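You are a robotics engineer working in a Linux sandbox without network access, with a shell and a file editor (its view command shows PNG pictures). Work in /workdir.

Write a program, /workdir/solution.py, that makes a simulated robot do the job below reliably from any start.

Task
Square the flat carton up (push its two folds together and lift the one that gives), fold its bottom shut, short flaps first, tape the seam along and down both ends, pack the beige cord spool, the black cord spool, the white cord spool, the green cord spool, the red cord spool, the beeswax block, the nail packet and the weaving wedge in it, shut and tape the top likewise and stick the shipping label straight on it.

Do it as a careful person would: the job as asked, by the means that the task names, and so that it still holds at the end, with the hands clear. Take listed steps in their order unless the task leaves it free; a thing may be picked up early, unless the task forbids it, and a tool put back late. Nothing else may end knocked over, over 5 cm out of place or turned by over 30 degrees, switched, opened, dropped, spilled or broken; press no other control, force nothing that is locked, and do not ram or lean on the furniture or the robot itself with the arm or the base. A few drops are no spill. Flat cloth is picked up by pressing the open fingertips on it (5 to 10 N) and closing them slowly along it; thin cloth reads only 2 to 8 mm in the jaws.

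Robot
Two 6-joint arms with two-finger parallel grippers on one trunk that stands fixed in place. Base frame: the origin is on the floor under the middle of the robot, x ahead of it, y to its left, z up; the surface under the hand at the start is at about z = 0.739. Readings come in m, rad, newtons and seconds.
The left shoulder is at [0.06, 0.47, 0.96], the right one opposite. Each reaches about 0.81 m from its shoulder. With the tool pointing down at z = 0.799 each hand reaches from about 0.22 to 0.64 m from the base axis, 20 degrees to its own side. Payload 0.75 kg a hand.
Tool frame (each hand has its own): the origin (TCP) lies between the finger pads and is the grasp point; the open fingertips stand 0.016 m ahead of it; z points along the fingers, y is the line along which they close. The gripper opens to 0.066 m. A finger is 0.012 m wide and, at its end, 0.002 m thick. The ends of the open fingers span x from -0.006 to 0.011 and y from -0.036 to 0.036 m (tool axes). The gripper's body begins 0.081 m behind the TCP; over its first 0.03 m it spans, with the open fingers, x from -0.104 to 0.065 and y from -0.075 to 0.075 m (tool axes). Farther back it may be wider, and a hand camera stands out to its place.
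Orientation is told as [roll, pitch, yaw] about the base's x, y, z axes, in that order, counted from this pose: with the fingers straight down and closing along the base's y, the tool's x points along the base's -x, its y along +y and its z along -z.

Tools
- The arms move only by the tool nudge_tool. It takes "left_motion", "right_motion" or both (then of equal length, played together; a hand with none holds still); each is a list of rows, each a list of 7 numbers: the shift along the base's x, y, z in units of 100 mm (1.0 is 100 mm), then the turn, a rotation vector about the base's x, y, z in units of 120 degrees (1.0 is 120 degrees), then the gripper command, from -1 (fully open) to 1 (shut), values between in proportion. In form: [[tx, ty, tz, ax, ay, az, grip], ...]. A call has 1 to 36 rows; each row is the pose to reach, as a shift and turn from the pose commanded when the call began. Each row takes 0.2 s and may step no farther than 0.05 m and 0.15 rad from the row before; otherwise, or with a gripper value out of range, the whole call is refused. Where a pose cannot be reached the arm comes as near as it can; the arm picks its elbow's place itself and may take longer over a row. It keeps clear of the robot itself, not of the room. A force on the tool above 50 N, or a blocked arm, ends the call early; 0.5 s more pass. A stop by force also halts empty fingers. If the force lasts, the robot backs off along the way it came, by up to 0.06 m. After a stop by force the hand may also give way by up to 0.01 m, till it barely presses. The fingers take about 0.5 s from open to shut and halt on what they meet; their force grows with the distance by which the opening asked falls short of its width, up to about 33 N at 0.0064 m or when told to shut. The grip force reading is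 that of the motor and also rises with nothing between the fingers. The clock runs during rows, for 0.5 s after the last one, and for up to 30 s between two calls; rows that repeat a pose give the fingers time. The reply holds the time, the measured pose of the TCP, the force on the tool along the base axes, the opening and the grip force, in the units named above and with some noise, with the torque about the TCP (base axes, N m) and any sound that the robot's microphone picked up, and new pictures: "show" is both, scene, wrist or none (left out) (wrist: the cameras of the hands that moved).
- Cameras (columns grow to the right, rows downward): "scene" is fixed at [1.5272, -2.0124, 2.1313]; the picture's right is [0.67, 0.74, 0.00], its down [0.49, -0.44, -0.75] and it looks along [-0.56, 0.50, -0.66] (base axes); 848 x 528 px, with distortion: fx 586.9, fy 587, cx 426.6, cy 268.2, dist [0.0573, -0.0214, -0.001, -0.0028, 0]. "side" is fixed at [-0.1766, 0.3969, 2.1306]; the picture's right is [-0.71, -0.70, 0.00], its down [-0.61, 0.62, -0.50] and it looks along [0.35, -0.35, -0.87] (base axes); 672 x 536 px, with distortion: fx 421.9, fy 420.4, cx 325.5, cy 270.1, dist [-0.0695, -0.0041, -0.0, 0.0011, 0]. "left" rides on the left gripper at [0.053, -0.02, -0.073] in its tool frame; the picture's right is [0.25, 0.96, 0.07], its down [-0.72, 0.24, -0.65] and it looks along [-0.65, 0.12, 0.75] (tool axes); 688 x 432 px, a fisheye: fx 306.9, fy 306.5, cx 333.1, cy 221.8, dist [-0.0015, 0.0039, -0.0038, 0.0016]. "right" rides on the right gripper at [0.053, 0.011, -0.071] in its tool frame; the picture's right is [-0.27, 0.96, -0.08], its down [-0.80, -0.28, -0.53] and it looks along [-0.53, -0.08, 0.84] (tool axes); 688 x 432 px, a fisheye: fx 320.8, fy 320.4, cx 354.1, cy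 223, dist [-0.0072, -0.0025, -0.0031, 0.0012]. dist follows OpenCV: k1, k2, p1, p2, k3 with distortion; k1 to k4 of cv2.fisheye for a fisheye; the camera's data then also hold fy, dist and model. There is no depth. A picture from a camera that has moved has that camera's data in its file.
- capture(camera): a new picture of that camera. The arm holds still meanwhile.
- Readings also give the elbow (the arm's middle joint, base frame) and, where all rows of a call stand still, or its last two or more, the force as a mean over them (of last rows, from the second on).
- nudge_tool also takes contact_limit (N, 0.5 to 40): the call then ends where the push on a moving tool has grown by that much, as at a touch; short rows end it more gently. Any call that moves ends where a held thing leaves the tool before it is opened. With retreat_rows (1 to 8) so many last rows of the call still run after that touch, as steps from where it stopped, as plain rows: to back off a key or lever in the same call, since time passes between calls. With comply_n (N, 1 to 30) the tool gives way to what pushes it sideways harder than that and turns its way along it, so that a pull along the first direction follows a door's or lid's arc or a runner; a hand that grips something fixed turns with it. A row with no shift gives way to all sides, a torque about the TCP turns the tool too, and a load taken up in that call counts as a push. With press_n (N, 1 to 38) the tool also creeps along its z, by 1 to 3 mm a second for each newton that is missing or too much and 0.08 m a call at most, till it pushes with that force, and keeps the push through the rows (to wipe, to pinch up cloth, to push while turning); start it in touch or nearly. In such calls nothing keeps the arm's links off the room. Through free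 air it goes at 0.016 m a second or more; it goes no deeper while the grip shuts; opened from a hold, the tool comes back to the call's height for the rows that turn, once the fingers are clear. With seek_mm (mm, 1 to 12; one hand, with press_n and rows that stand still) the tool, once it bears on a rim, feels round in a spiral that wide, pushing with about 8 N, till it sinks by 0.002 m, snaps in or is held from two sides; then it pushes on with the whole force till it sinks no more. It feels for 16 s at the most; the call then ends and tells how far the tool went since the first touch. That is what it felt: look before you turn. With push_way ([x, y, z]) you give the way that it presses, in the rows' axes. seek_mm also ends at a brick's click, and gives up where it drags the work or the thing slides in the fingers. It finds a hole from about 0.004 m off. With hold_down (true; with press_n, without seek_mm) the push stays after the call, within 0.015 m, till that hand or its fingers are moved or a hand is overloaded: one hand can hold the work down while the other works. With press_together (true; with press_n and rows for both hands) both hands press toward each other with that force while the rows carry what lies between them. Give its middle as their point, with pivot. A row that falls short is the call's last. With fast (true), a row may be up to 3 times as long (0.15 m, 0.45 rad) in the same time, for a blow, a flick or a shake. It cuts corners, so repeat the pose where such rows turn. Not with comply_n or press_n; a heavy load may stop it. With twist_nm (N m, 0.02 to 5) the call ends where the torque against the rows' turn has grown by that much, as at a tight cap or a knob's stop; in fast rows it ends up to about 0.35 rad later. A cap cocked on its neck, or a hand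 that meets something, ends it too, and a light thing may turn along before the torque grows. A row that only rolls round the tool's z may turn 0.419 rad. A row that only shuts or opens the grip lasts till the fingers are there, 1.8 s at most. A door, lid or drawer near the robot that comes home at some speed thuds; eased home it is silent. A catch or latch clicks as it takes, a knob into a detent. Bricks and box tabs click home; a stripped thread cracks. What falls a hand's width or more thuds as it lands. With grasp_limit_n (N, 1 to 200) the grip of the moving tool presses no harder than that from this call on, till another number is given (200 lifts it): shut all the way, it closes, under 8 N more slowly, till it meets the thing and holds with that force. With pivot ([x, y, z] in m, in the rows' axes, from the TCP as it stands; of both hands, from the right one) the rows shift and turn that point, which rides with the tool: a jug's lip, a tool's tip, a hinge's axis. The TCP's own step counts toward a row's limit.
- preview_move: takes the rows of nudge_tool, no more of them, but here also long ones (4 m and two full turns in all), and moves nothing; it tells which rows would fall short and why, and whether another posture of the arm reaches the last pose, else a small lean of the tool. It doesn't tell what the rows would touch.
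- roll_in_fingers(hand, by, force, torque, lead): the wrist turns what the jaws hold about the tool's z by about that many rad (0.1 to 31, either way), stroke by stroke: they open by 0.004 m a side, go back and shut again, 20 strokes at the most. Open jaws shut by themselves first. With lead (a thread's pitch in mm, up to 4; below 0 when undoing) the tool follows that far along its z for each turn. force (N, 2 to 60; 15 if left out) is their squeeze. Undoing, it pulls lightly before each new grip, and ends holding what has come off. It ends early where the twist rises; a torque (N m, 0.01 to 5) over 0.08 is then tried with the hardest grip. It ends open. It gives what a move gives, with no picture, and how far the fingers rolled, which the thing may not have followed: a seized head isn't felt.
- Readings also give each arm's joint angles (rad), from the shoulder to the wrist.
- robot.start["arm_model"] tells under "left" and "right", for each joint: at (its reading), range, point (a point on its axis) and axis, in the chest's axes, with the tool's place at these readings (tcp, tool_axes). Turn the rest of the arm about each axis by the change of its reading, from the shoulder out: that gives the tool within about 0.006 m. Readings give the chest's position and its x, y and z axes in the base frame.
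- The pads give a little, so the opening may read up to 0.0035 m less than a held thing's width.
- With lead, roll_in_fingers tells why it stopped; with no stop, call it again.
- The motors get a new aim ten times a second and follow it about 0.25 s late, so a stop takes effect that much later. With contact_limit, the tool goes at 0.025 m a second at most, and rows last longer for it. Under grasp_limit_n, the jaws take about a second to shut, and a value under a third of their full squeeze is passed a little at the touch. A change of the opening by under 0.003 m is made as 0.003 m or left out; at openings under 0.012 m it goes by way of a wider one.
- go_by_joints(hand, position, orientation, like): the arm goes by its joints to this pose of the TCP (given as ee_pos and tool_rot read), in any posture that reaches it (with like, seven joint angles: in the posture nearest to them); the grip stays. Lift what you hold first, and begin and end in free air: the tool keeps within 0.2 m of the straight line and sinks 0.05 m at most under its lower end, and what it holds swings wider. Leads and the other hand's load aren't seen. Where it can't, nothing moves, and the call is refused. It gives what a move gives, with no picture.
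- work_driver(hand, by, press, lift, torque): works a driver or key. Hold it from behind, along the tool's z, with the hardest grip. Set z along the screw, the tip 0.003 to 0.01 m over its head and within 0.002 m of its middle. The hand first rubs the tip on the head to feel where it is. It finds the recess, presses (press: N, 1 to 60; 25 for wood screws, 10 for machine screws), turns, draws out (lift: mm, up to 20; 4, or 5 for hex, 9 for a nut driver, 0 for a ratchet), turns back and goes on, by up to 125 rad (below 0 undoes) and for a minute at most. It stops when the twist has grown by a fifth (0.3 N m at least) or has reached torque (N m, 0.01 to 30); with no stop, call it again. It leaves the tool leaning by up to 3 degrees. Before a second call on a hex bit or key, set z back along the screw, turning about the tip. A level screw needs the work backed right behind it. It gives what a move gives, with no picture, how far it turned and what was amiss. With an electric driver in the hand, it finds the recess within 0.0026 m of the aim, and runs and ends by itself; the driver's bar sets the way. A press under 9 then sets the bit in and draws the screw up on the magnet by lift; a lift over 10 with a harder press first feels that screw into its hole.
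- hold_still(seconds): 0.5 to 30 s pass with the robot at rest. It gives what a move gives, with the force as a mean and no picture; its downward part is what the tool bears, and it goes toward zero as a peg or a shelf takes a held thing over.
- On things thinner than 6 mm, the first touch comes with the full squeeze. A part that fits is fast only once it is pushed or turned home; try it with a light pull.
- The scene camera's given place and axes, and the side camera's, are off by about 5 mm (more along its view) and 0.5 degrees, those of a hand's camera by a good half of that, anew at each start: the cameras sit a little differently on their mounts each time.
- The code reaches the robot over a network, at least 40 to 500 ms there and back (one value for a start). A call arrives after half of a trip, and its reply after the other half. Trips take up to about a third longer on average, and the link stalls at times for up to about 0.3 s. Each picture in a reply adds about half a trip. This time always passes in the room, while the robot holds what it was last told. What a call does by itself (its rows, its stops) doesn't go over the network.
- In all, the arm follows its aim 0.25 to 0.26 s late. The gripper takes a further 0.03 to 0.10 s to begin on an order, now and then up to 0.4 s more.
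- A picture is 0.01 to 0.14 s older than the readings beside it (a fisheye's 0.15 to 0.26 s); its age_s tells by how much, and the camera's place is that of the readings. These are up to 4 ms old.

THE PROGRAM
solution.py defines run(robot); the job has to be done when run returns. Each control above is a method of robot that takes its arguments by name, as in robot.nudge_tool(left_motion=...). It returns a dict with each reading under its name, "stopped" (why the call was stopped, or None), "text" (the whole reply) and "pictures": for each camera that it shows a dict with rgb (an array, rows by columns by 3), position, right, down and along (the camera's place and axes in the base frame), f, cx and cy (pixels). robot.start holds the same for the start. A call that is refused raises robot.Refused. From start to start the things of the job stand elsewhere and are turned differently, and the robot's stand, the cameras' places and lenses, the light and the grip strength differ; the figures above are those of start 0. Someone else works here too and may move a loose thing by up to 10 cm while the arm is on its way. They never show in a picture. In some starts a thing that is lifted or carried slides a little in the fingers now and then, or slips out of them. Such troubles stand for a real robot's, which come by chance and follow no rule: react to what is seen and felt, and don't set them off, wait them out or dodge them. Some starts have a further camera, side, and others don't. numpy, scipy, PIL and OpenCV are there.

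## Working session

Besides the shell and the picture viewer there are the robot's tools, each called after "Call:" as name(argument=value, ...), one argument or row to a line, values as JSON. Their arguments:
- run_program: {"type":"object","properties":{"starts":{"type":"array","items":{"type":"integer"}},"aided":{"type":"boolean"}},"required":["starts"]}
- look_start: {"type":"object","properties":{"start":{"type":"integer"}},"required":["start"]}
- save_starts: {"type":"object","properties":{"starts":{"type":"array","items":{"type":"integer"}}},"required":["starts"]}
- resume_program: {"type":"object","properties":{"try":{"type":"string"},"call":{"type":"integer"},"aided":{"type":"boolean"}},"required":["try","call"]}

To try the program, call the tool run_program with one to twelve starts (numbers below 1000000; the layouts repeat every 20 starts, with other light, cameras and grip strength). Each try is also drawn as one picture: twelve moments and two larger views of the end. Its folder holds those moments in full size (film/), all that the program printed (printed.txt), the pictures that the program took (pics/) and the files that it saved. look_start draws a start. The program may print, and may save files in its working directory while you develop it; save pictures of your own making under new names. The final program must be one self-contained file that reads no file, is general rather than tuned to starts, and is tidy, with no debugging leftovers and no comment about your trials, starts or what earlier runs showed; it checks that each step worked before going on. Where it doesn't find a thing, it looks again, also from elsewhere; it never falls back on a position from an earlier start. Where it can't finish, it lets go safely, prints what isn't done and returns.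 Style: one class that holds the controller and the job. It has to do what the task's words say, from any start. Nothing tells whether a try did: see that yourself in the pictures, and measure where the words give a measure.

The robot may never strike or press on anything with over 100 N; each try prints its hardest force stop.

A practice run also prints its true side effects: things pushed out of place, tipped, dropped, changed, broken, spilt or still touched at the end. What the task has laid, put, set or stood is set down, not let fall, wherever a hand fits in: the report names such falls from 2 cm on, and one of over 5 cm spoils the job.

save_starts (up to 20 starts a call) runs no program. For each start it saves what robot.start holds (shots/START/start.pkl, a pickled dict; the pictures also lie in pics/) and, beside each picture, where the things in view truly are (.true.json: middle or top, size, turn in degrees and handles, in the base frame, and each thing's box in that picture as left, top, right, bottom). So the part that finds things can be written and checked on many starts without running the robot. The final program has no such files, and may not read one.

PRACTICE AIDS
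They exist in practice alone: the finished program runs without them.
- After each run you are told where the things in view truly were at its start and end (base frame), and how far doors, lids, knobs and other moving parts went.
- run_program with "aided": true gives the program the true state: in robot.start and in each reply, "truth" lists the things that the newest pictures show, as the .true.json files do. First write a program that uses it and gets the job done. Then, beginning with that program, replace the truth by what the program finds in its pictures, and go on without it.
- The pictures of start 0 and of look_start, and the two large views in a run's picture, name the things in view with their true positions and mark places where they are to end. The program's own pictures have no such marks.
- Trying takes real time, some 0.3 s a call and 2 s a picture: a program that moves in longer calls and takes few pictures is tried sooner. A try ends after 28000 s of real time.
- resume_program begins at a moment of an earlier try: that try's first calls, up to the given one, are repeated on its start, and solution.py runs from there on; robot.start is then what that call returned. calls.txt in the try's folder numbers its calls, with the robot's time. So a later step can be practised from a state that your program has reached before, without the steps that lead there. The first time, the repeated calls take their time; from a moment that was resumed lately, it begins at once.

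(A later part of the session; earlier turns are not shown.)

View /tmp/m.png

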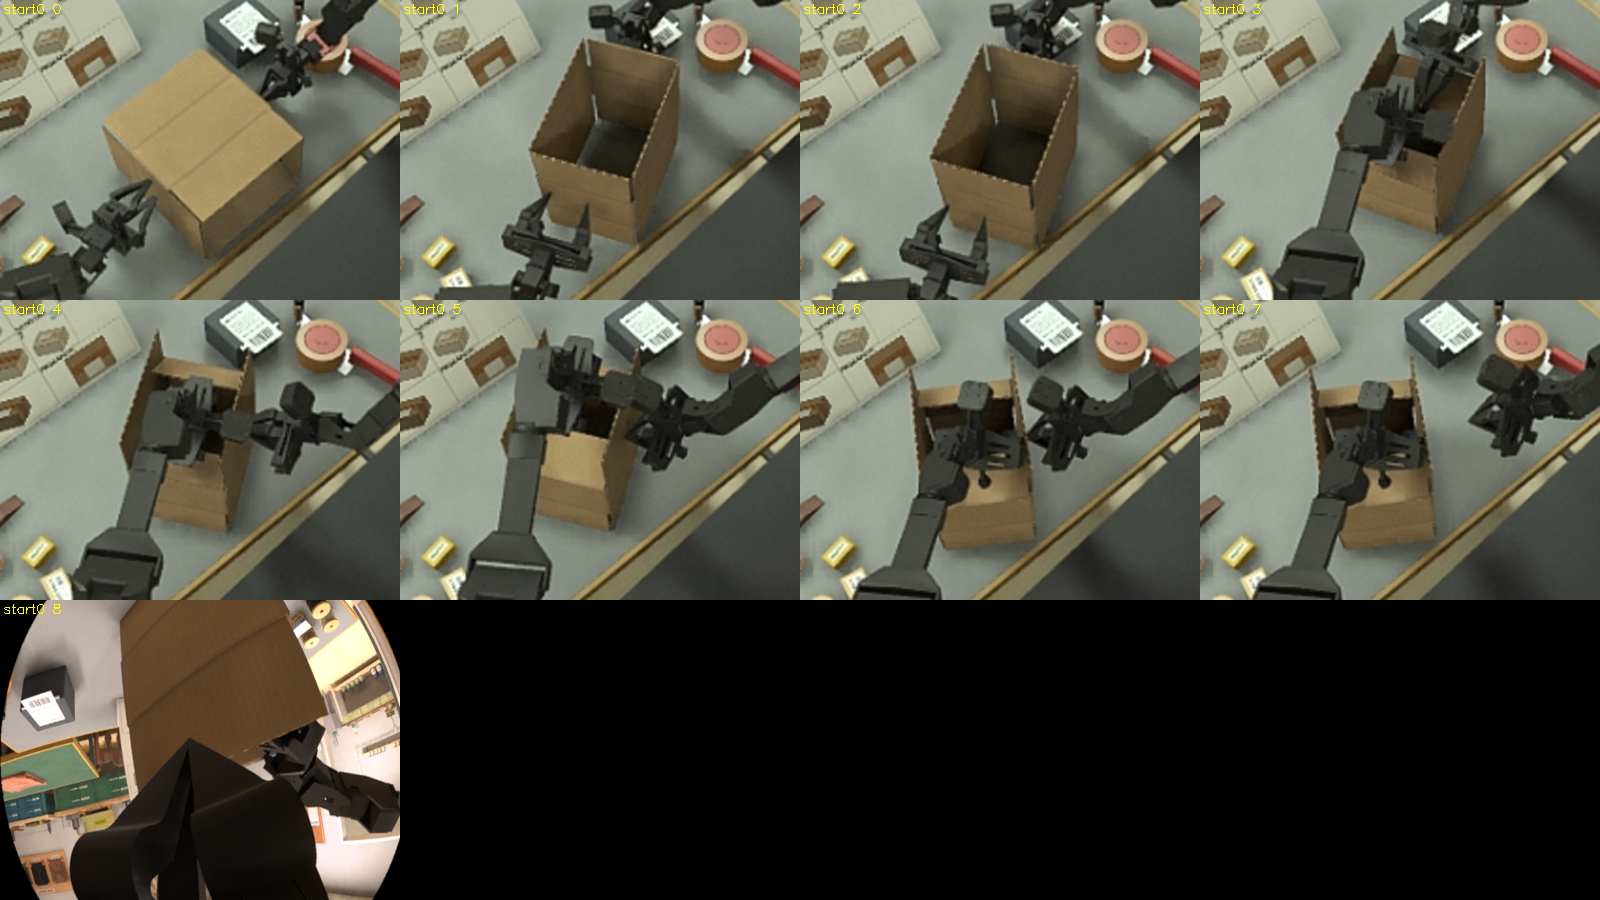

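```bash
cd /workdir; ls dev runs | head -100
```

```text
dev:
base0.py
base1.py
base2.py
cal1.pkl
cal1.py
cal2.py
cal3.py
calib.pkl
cam0.py
dry.py
e1.py
e10.py
e11.py
e12.py
e13.py
e14.py
e15.py
e16.py
e2.py
e3.py
e4.py
e5.py
e6.py
e7.py
e8.py
e9.py
fr.py
kin0.py
l.sh
mark_air.pkl
mark_down.pkl
mark_flap0.pkl
mark_gun.pkl
mark_held.pkl
mark_short0.pkl
mark_shut0.pkl
mark_sq90.pkl
mark_stand.pkl
mark_stand0.pkl
mark_stand11.pkl
mark_stand3.pkl
mark_tape1.pkl
mark_up0.pkl
mark_up11.pkl
mk.sh
mont.py
src
t1.py
t2.py
t3.py
t4.py
v.py

runs:
002_start0
003_start0
004_start0
004_start11
004_start3
005_start0
006_start0
007_start0
008_start0
009_start0
010_start0
011_start0
012_start0
013_start0
014_start0
015_start0
016_start0
017_start0
018_start0
018_start11
018_start3
019_start0
020_start0
021_start0
022_start0
023_start0
024_start0
024_start11
024_start3
025_start0
026_start0
027_start0
028_start0
029_start0
030_start0
031_start0
032_start0
033_start0
033_start11
033_start3
034_start0
```

```bash
cd /workdir; cat dev/src/00_head.py; cat dev/base2.py
```

```text
"""Square up a flat carton, tape its bottom, pack it, tape its top and label it."""
import cv2
import numpy as np
from scipy.ndimage import map_coordinates
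from scipy.optimize import least_squares
from scipy.spatial.transform import Rotation

X, Y, Z = np.eye(3)
DOWN = np.diag([-1.0, 1.0, -1.0])
HANDS = ("left", "right")
SIDE = {"left": 1, "right": -1}
JOINTS = [0, 1, 3, 4, 5, 6]
OPEN = 0.066


def unit(v):
    v = np.asarray(v, float)
    return v / np.linalg.norm(v, axis=-1, keepdims=True)


def exp_rot(w):
    return cv2.Rodrigues(np.asarray(w, float))[0]


def log_rot(R):
    return Rotation.from_matrix(R).as_rotvec()


def rot(axis, degrees):
    return exp_rot(unit(axis) * np.radians(degrees))


def tool_axes(z, y):
    """Tool axes with the fingers along z, closing as nearly along y as they can."""
    z = unit(z)
    y = unit(y - z * np.dot(y, z))
    return np.stack([np.cross(y, z), y, z], 1)


def arm_of(model, chest):
    return dict(at=np.array(model["at"])[JOINTS], range=np.array(model["range"])[JOINTS],
                point=np.array(model["point"])[JOINTS] + chest, axis=unit(np.array(model["axis"])[JOINTS]),
                tcp=np.array(model["tcp"]) + chest,
                tool=Rotation.from_matrix(np.array(model["tool_axes"]).T).as_matrix())


def chain(arm, q):
    """TCP, tool axes, and a point on and the direction of each joint's axis."""
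    R, t, points, axes = np.eye(3), np.zeros(3), np.empty((6, 3)), np.empty((6, 3))
    for i in range(6):
        points[i], axes[i] = R @ arm["point"][i] + t, R @ arm["axis"][i]
        R = R @ exp_rot(arm["axis"][i] * (q[i] - arm["at"][i]))
        t = points[i] - R @ arm["point"][i]
    return R @ arm["tcp"] + t, R @ arm["tool"], points, axes


def jacobian(p, points, axes):
    return np.r_[np.cross(axes, p - points).T, axes.T]


def solve_ik(arm, p, R, q):
    """Joint angles near q that give the pose, or None."""
    weight = np.array([1, 1, 1, 0.2, 0.2, 0.2])
    low, high = arm["range"][:, 0] + 0.04, arm["range"][:, 1] - 0.04
    low[2] = 0.3
    for _ in range(80):
        at, turned, points, axes = chain(arm, q)
        miss = np.r_[p - at, log_rot(R @ turned.T)] * weight
        if np.abs(miss).max() < 1e-4:
            return q
        J = jacobian(at, points, axes) * weight[:, None]
        step = J.T @ np.linalg.solve(J @ J.T + 1e-5 * np.eye(6), miss)
        q = np.clip(q + step * min(1, 0.3 / np.abs(step).max()), low, high)
    return None


import pickle, os, time, sys
np.set_printoptions(precision=3,suppress=True,linewidth=200)
LOG=open('log.txt','w',buffering=1)
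def log(*a): print(*a,file=LOG)
def tip(p,R,y=0,g=None,f=None):
    r=(p-R@[.003,y,.015],R)
    return r+(g,f) if f is not None else r if g is None else r+(g,)
STATE={}
class B:
    K=np.array([78,230,280,56,130,30.]); LAG=np.array([.0026,.012,.008,.004,.0055,.003]); BIAS=np.array([0,.0155,.0087,0,0,0])
    def __init__(s,robot):
        s.r=robot; s.o=robot.start; s.log=[]; s.calls=[]; s.t0=time.time(); s.n=0
        s.st=int(os.getcwd().split('start')[-1].split('_')[0])
        S=pickle.load(open(f'/workdir/shots/{s.st%20}/start.pkl','rb'))
        s.arm={h:arm_of(S['arm_model'][h],S['chest position']) for h in HANDS}
        C=pickle.load(open('/workdir/dev/calib.pkl','rb'))[s.st]; s.off={h:C[h][:6] for h in HANDS}; s.F=C['F']
        s.aim={h:s.q(h) for h in HANDS}; s.sent={h:s.q(h)-s.off[h] for h in HANDS}; s.trim={h:np.zeros(6) for h in HANDS}
        s.push={h:np.zeros(3) for h in HANDS}; s.lead={h:np.zeros(6) for h in HANDS}
        s.at={h:np.array([0,0,.012]) for h in HANDS}; s.w={h:0 for h in HANDS}; s.com=np.array([-.06,.01,-.008])
        s.gap={h:0 if s.o[h+'_finger_force']>3 else s.o[h+'_finger_gap'] for h in HANDS}
    def q(s,h): return np.array(s.o[h+'_joint angles'])[JOINTS]+s.off[h]
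    def pose(s,h): return chain(s.arm[h],s.q(h))[:2]
    def goal(s,h): return chain(s.arm[h],s.aim[h])[:2]
    def move(s,step=0.025,turn=.1,hold=0,**kw):
        goals={h:kw.pop(h) for h in HANDS if h in kw}
        goals={h:(g if isinstance(g,list) else [g]) for h,g in goals.items()}
        path={h:[] for h in goals}; last={h:s.goal(h) for h in goals}; q=dict(s.aim)
        for k in range(max(map(len,goals.values()))):
            n=1
            for h,g in goals.items():
                p0,R0=last[h]; g=g[min(k,len(g)-1)]
                n=max(n,int(np.ceil(np.linalg.norm(g[0]-p0)/step)),int(np.ceil(np.linalg.norm(log_rot(g[1]@R0.T))/turn)),int(np.ceil(np.linalg.norm(g[3]-s.push[h])/4)) if len(g)>3 else 0)
            for h,g in goals.items():
                p0,R0=last[h]; g=g[min(k,len(g)-1)]
                if len(g)>2 and g[2] is not None: s.gap[h]=g[2]
                f0=s.push[h]
                if len(g)>3: s.push[h]=np.array(g[3],float)
                w=log_rot(g[1]@R0.T)
                for i in range(1,n+1):
                    qq=solve_ik(s.arm[h],p0+(g[0]-p0)*i/n,exp_rot(w*i/n)@R0,q[h])
                    if qq is None: raise RuntimeError(f'no ik {h} wp{k} {i}/{n} {g[0]} {q[h]}')
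                    q[h]=qq; path[h].append((qq,s.gap[h],f0+(s.push[h]-f0)*i/n))
                last[h]=(np.array(g[0],float),g[1])
        for h in path: path[h]+=[path[h][-1]]*hold
        return s.play(path,**kw)
    def play(s,path,quiet=False,**kw):
        N=len(next(iter(path.values())))
        for a in range(0,N,36):
            args={}
            for h in path:
                p0,R0=chain(s.arm[h],s.sent[h])[:2]; rows=[]; qs=[s.sent[h]]
                for q,g,*f in path[h][a:a+36]:
                    p,R,P,A=chain(s.arm[h],q); ff=(jacobian(p+R@s.at[h],P,A)[:3].T@(f[0] if f else s.push[h])+jacobian(p+R@s.com,P,A)[2]*s.w[h])/s.K
                    s.lead[h]=np.clip(s.lead[h]+3*(q-s.aim[h]),-s.LAG,s.LAG); s.aim[h]=q; s.sent[h]=q-s.off[h]+s.trim[h]+s.lead[h]-s.BIAS+ff; p,R=chain(s.arm[h],s.sent[h])[:2]; qs.append(s.sent[h])
                    rows.append([*(p-p0)*10,*log_rot(R@R0.T)/np.radians(120),float(np.clip(1-2*g/OPEN,-1,1))])
                args[h+'_motion']=rows; s.calls.append([h,np.array(qs),s.q(h)-s.off[h]])
            s.o=s.r.nudge_tool(**args,**kw); s.n+=1
            for i,h in enumerate(path):
                s.calls[i-len(path)]+=[s.q(h)-s.off[h],np.r_[s.o[h+'_wrist_force'],s.o[h+'_ft_torque']]]
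                if not quiet: s.say(h)
            s.extra()
            if s.o['stopped']:
                for h in path: s.aim[h]=s.q(h); s.sent[h]=s.q(h)-s.off[h]; s.trim[h]=np.zeros(6)
                break
        return s.o
    def settle(s,*hs,tol=.0015,n=5):
        for i in range(n):
            bad=[h for h in hs if np.linalg.norm(s.pose(h)[0]-s.goal(h)[0])>tol]
            if not bad: break
            for h in bad: s.trim[h]=s.trim[h]+np.clip(s.aim[h]-s.q(h),-.04,.04)
            s.play({h:[(s.aim[h],s.gap[h])]*2 for h in bad},quiet=True)
        for h in hs: s.say(h)
    def resume(s,run,n): s.__dict__.update(pickle.load(open(f'/workdir/runs/{run}/state.pkl','rb'))[n])
    def keep(s):
        import copy; STATE[s.n]=copy.deepcopy({k:v for k,v in s.__dict__.items() if k not in('r','o','log','calls','cap','mark')})
    def follow(s,h,q,path):
        p0,R0=path[0][:2]; Q=[q]
        for g in path[1:]:
            w=log_rot(g[1]@R0.T); n=int(max(np.linalg.norm(g[0]-p0)/.03,np.linalg.norm(w)/.1))+1
            for i in range(1,n+1):
                q=solve_ik(s.arm[h],p0+(g[0]-p0)*i/n,exp_rot(w*i/n)@R0,q)
                if q is None: return None
                Q.append(q)
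            p0,R0=g[:2]
        return np.array(Q)
    def ready(s,h,path):
        best=[]
        for q4 in(0,1.5,-1.5,2.8,-2.8):
            for q5 in(1,-1):
                for q6 in(-2,0,2):
                    q=solve_ik(s.arm[h],path[0][0],path[0][1],np.array([.5,.4,1.6,q4,q5,q6]))
                    if q is None or any(np.abs(q-x[1]).max()<.1 for x in best): continue
                    Q=s.follow(h,q,path)
                    best.append((1e9 if Q is None else np.abs(q-s.aim[h]).sum()+1/np.abs(Q[:,4]).min(),q,Q))
        c,q,Q=min(best,key=lambda x:x[0]); assert Q is not None,'no posture '+h
        log('ready',h,Q.min(0).round(1),Q.max(0).round(1)); s.jump(h,*path[0][:2],like=q)
    def extra(s):
        s.keep()
        for l in s.o['text'].split('\n'):
            if not l.startswith(('left_','right_','time','chest','left joints allow','right joints allow','stops so far')): log('   TEXT:',l)
    def say(s,h):
        p,R=s.pose(h); a,b=s.goal(h)
        log('#%d'%s.n,h[0],'t%.0f'%s.o['time'],p,'e',((p-a)*1000).round().astype(int),np.degrees(log_rot(R@b.T)).round(1),'F',np.round(s.o[h+'_wrist_force']).astype(int),'gap%.0f'%(s.o[h+'_finger_gap']*1000),'q',s.q(h).round(1))
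    def ik(s,h,p,R,like=None):
        sol=[]
        for q4 in(0,1.5,-1.5,2.8,-2.8):
            for q5 in(1,-1):
                for q6 in(-2,0,2):
                    q=solve_ik(s.arm[h],p,R,np.array([.5,.4,1.6,q4,q5,q6]))
                    if q is not None: sol.append(q)
        like=np.array([0,0,0,0,1.,0]) if like is None else like
        return min(sol,key=lambda q:((q-like)**2).sum())
    def jump(s,h,p,R,like=None):
        q=s.ik(h,np.array(p,float),R,like); s.aim[h]=q; s.trim[h]=np.zeros(6); s.sent[h]=q-s.off[h]-s.BIAS; p,R=chain(s.arm[h],s.sent[h])[:2]
        s.o=s.r.go_by_joints(hand=h,position=list(p),orientation=list(Rotation.from_matrix(R@DOWN).as_euler('xyz')),like=list(np.insert(s.sent[h],2,0))); s.n+=1
        s.say(h); s.extra()
    def grip(s,h,g,hold=3,**kw): return s.move(**{h:(*s.goal(h),g)},hold=hold,**kw)
    def shift(s,h,d,**kw): p,R=s.goal(h); return s.move(**{h:(p+d,R)},**kw)
    def wait(s,t): s.o=s.r.hold_still(seconds=t); s.n+=1; s.extra()
    def cap(s,c,name=None):
        o=s.r.capture(camera=c); s.n+=1
        s.log.append((c,{k:v for k,v in s.o.items() if k!='pictures'},o))
        cv2.imwrite('c%02d_%s.png'%(len(s.log)-1,c),o['pictures'][c]['rgb'][...,::-1]); log('  cap',len(s.log)-1,c)
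        s.keep()
        if 'truth' in o: s.truth(o); s.o['truth']=o['truth']
        return o
    def truth(s,o=None,show=True):
        o=o or s.o
        T={t['name'].replace('flat carton ',''):t for t in o.get('truth') or []}
        if show:
            c=T.get('flat carton',{}); i=T.get('inside',{})
            log('   TRUTH',c.get('centre'),c.get('yaw'),c.get('tilt'),i.get('top'),i.get('yaw'),' '.join('%s=%.0f'%(n[0]+n.split()[1][0].upper(),t['now']) for n,t in T.items() if 'now' in t and abs(t['now'])>.5))
        return T
    def mark(s,name):
        pickle.dump({k:v for k,v in s.__dict__.items() if k not in('r','o','log','calls')},open(f'/workdir/dev/mark_{name}.pkl','wb')); log('MARK',name,s.n)
    def load(s,name): s.__dict__.update(pickle.load(open(f'/workdir/dev/mark_{name}.pkl','rb')))
    def save(s): pickle.dump(STATE,open('state.pkl','wb')); pickle.dump((s.log,s.calls),open('log.pkl','wb'))
def run(robot):
    b=B(robot)
    try: exp(b)
    except Exception as e:
        import traceback; log(traceback.format_exc()[-700:])
    finally: b.save()
def gun(b):
    T=b.truth(show=False); g=T.get('red tape gun')
    if g:
        p,R=b.pose('right'); log('   GUN',g['centre'],g['yaw'],g['tilt'],'in tool c',R.T@(g['centre']-p),'h',[R.T@(np.array(h)-p) for h in g.get('handles',[])])
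    for k,t in T.items():
        if 'tape' in k and 'gun' not in k: log('   ',t)
ROL=np.array([-.191,-.0375,-.011])
def gpose(P,lead,lean,f=(0,0,0)):
    R=rot(np.cross(Z,lead),lean)@tool_axes(np.cross(lead,Z),-lead)
    return (np.array(P)-R@ROL,R,0,f)
def boxpose(b):
    T=b.truth(show=False); c=np.array(T['flat carton']['centre']); i=np.array(T['inside']['top'])
    w=unit(np.array([t['axis'] for n,t in T.items() if n.endswith('wall')][0])); w*=np.sign(w@(i-c))
    return c,w,unit(i-c-w*(w@(i-c)))
```

```bash
cd /workdir; cat dev/e12.py; cat dev/e15.py; cat dev/e7.py; cat dev/mk.sh dev/l.sh
```

```text
def exp(b):
    c,u,v=b.F; A0=c+.12*v; zt=c[2]; dry=hasattr(b,'dry')
    cam='side' if 'side' in b.r.start['pictures'] else 'scene'
    y0=np.degrees(np.arctan2(-v[0],v[1])); A1=np.array([.40,.10,zt])
    def side(h,tilt,yaw=0): return rot(Z,yaw)@rot(X,-SIDE[h]*tilt)@DOWN
    def at(a,F,drag=1):
        k=np.interp(a,[14,60],[0,1]); yaw=y0*(1-drag*.6)*(1-k); v=rot(Z,yaw)@Y; A=A0+drag*(min(A0[0],.43)-A0[0])*X; A=A+(A1-A)*k+.085*Y*k*np.interp(a,[60,90],[1,0])
        tl=np.interp(a,[60,90],[26,41]); tr=np.interp(a,[30,90],[30,18])
        a=np.radians(a); P=A-.242*v+.0027*Z+.17*(-v*np.cos(a)+Z*np.sin(a)); e=unit(A-P)
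        return tip(A+.003*Z+.002*v,side('left',tl,yaw),f=-F*e),tip(P,side('right',tr,yaw),f=F*e)
    L,Rr=at(2,0,0)
    b.jump('left',L[0]+.02*v+.06*Z,L[1]); b.jump('right',Rr[0]-.02*v+.06*Z,Rr[1])
    b.move(left=(L[0]+.008*v+.001*Z,L[1],0),right=(Rr[0]-.008*v,Rr[1],0),step=.01,quiet=True)
    def chk():
        b.truth(); assert not b.o['stopped']
    def go(W,**k):
        b.move(left=[w[0] for w in W],right=[w[1] for w in W],**{'step':.005,'quiet':True,**k}); chk()
    def arc(L,**k): go([at(*x) for x in L],**k)
    arc([(2,0,0),(2,5,0),(2,9,0),(2,9)],hold=1); arc([(2,22)],hold=1)
    arc([(6,22),(10,20),(14,15),(20,12),(30,7)])
    if not dry: assert b.truth()['left wall']['now']>15
    arc([(40,4),(50,3),(60,2),(70,2),(80,1),(90,1)],step=.008)
    C=A1-.242*Y+.1727*Z
    def over(a):
        k=np.radians(a-90); A=A1+.003*Z+.242*((np.cos(k)-1)*Y+np.sin(k)*Z); e=unit(A-C)
        return tip(A+.002*Y,side('left',np.interp(a,[90,120],[42,60])),f=-e),tip(C,side('right',np.interp(a,[90,130],[18,45])),f=e)
    go([over(a) for a in(100,110,120,130,137)],step=.008); b.wait(20)
    go([over(a) for a in range(130,89,-10)],step=.008)
    def rt(tilt,g,d=0,f=(0,0,0),yaw=0): return tip(C+d,side('right',tilt,yaw),y=g/2,g=g,f=f)
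    k=dict(step=.008,quiet=True)
    b.move(right=[rt(15,g) for g in(0,.015,.03,.045,.066)]+[rt(t,.066) for t in(30,45,60)]+[rt(75,.066,.004*Z),rt(96,.066,.004*Z-.012*Y),rt(90,.066,-.015*Z-.01*Y),rt(86,0,-.05*Z-.01*Y)],**k); chk()
    b.move(left=[tip(A1+.02*Y+.006*Z,side('left',42),f=0*Z),tip(A1+.03*Y+.12*Z,side('left',45)),tip(A1+.015*Y+.123*Z,side('left',90))],step=.015,quiet=True); b.grip('left',.066,quiet=True); chk()
    def hold(M,roll,yaw,F,gap=0):
        Rb=rot(Z,yaw)@rot(Y,roll); s,t=Rb@Y,Rb@Z; M=np.array(M)+zt*Z+.035*t
        return tip(M+(.1237+gap)*s,Rb@side('left',90,10),f=-F*s),tip(M-(.1237+gap)*s,side('right',86,yaw*.8),f=F*s)
    go([hold([.40,-.02,.088],0,0,7)],hold=2); b.cap(cam)
    go([hold([.40,-.02,.12],5,0,7),hold([.40,-.02,.17],30,5,7),hold([.39,-.02,.18],60,20,7),hold([.38,-.02,.15],90,28,7)],step=.01,turn=.07,quiet=False); b.cap(cam)
    go([hold([.38,-.02,.135],90,28,7)],quiet=False)
    go([hold([.38,-.02,.135],90,28,0,.02)]); b.cap(cam); b.mark('up%d'%b.st)
def flaps(b,O,yaw,H):
    dry=hasattr(b,'dry'); s=rot(Z,yaw)@Y; n=np.cross(s,Z); M=O+H*Z
    def chk(): b.truth(); assert not b.o['stopped']
    def mv(**k): b.move(**{'step':.008,'quiet':True,**k}); chk()
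    def on(d,half,a,r,up=0,out=0):
        a=np.radians(a); return M+up*Z+d*(half+out-r*np.sin(a)+.004*np.cos(a))+Z*(r*np.cos(a)+.004*np.sin(a))
    RL=rot(s,8)@rot(n,-20)@tool_axes(-Z,-s)
    def L(P): return tip(P,RL,y=-.034,g=.066)
    def RS(t): return rot(Z,-12)@rot(n,t)@tool_axes(-Z,-n)
    def Rr(a,out=0): return tip(on(-s,.12,a,np.interp(a,[50,90],[.068,.052]),out=out),RS(55),g=0)
    def RN(p): return rot(s,-90+p)@tool_axes(-Z,s)
    def near(a,out=0,f=0): return tip(on(-n,.085,a,.06,.0045,out+.002)-.0*s,RN(np.interp(a,[40,90],[15,40])),f=-f*Z)
    LF=rot(s,10)@rot(n,-40)@tool_axes(-Z,n)
    def far(a,out=0,f=0): return tip(on(n,.085,a,np.interp(a,[30,90],[.065,.05]),.0045,out)+.02*s,LF,y=.034,f=-f*Z)
    l1=[L(on(s,.12,0,.14,out=.04)),L(on(s,.12,0,.07,out=.02))]; l2=[L(on(s,.12,a,.07)) for a in range(0,101,10)]; l3=[L(M+.02*s-.026*Z+.005*n)]
    l4=[L(M+.02*s+.03*Z+.012*n),L(M+.05*s+.12*Z+.02*n)]; l5=[(far(0,.02)[0]+.06*Z,LF),far(0,.02)]; l6=[far(a) for a in range(0,91,10)]
    r1=[Rr(0,.09),Rr(0,.02)]; r2=[Rr(a) for a in range(0,101,10)]; r3=[tip(M-.10*s+.03*Z,RS(55)),tip(M-.17*s+.06*Z,RS(55)),tip(M-.15*s-.14*n+.06*Z,RN(15)),near(0,.03)]
    r4=[near(a) for a in(0,10,20,30,42)]; r5=[near(50),near(70)]; r6=[near(80),near(90),near(90,f=5)]
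    b.ready('left',l1+l2+l3+l4+l5+l6); b.ready('right',r1+r2+r3+r4+r5+r6)
    mv(left=l1,right=r1,step=.02); mv(left=l2,right=r2); mv(left=l3,quiet=False); b.cap('side')
    mv(right=r3,step=.025); mv(right=r4,quiet=False); b.cap('side')
    mv(left=l4,right=r5,step=.012); mv(right=r6); b.cap('side')
    mv(left=l5,step=.02); mv(left=l6+[far(90,f=4)],quiet=False); b.cap('side')
    mv(right=[near(90),(near(90)[0]+.08*Z-.08*n,RN(40))],step=.02); b.cap('side'); b.cap('right')
stand=exp
def exp(b):
    stand(b); s=rot(Z,28)@Y
    b.move(left=[(b.goal('left')[0]+d,b.goal('left')[1]) for d in(.01*s+.03*Z,.03*s+.2*Z)],right=(b.goal('right')[0]-.06*s+.12*Z-.03*X,b.goal('right')[1]))
    flaps(b,np.array([.382,-.018,b.F[0][2]]),28,.1824)
def gun(b):
    T=b.truth(show=False); g=T.get('red tape gun')
    if g:
        p,R=b.pose('right'); log('   GUN',g['centre'],g['yaw'],g['tilt'],'in tool c',R.T@(g['centre']-p),'h',[R.T@(np.array(h)-p) for h in g.get('handles',[])])
    log('   ',[ (k,t) for k,t in T.items() if 'tape' in k and 'gun' not in k])
def exp(b):
    c,u,v=b.F; zt=c[2]
    a=rot(Z,6.5)@X; bb=np.cross(Z,a); H=np.array([.322,-.429,zt])
    R=tool_axes(-Z,bb); P=H+.04*a+.018*Z
    b.jump('right',P+.1*Z,R); b.move(right=(P+.05*Z,R,.045)); b.move(right=(P,R),step=.01); b.settle('right')
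    b.cap('right'); gun(b)
    b.grip('right',0,hold=4); gun(b)
    b.shift('right',.02*Z,step=.004); gun(b); b.shift('right',.15*Z,step=.015); gun(b); b.wait(3); gun(b); b.say('right')
    b.cap('right')
    R2=tool_axes(rot(Z,75)@X,rot(Z,-15)@X)
    b.move(right=([.42,-.25,1.05],rot(Z,60)@R))
    b.move(right=([.45,-.05,1.05],R2)); gun(b)
    b.jump('left',[.45,.14,.86],tool_axes(-Y-.1*Z,X)); b.cap('left'); b.cap('right'); b.cap('side')
    b.mark('gun')
cd /workdir; cat dev/src/00_head.py dev/base2.py dev/$1.py > solution.py; python3 dev/dry.py $2
# usage: l.sh [nlines] [cols] [start]
cd /workdir; rm -f /tmp/m.png; n=$(ls -d runs/*|sort|tail -1|cut -d_ -f1); D=$(ls -d ${n}_start${3:-*})
for d in $D; do echo $d; cut -c1-${W:-200} $d/log.txt | grep -v '^  cap' | sed 's/ q \[.*//' | uniq | tail -${1:-60}; done
python3 - ${2:-3} $D <<'P'
import sys,glob,cv2,numpy as np,pickle
I=[]
for d in sys.argv[2:]:
  for i,(c,o,r) in enumerate(pickle.load(open(d+'/log.pkl','rb'))[0]):
    p=r['pictures'][c]; im=p['rgb'][...,::-1]
    if c in('side','scene'):
        e=np.array([.4,0,.88])-p['position']; z=e@p['along']; x,y=p['cx']+p['f']*(e@p['right'])/z,p['cy']+p['f']*(e@p['down'])/z; w=p['f']*.36/z
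        im=im[max(0,int(y-w*.75)):int(y+w*.75),max(0,int(x-w)):int(x+w)]
    im=cv2.resize(im,(400,300),interpolation=cv2.INTER_CUBIC)
    cv2.putText(im,'%s %d'%(d.split('_')[-1],i),(3,13),0,.45,(0,255,255),1); I.append(im)
n=min(int(sys.argv[1]),len(I))
while len(I)%n: I.append(I[0]*0)
cv2.imwrite('/tmp/m.png',np.vstack([np.hstack(I[i:i+n]) for i in range(0,len(I),n)]))
P
```

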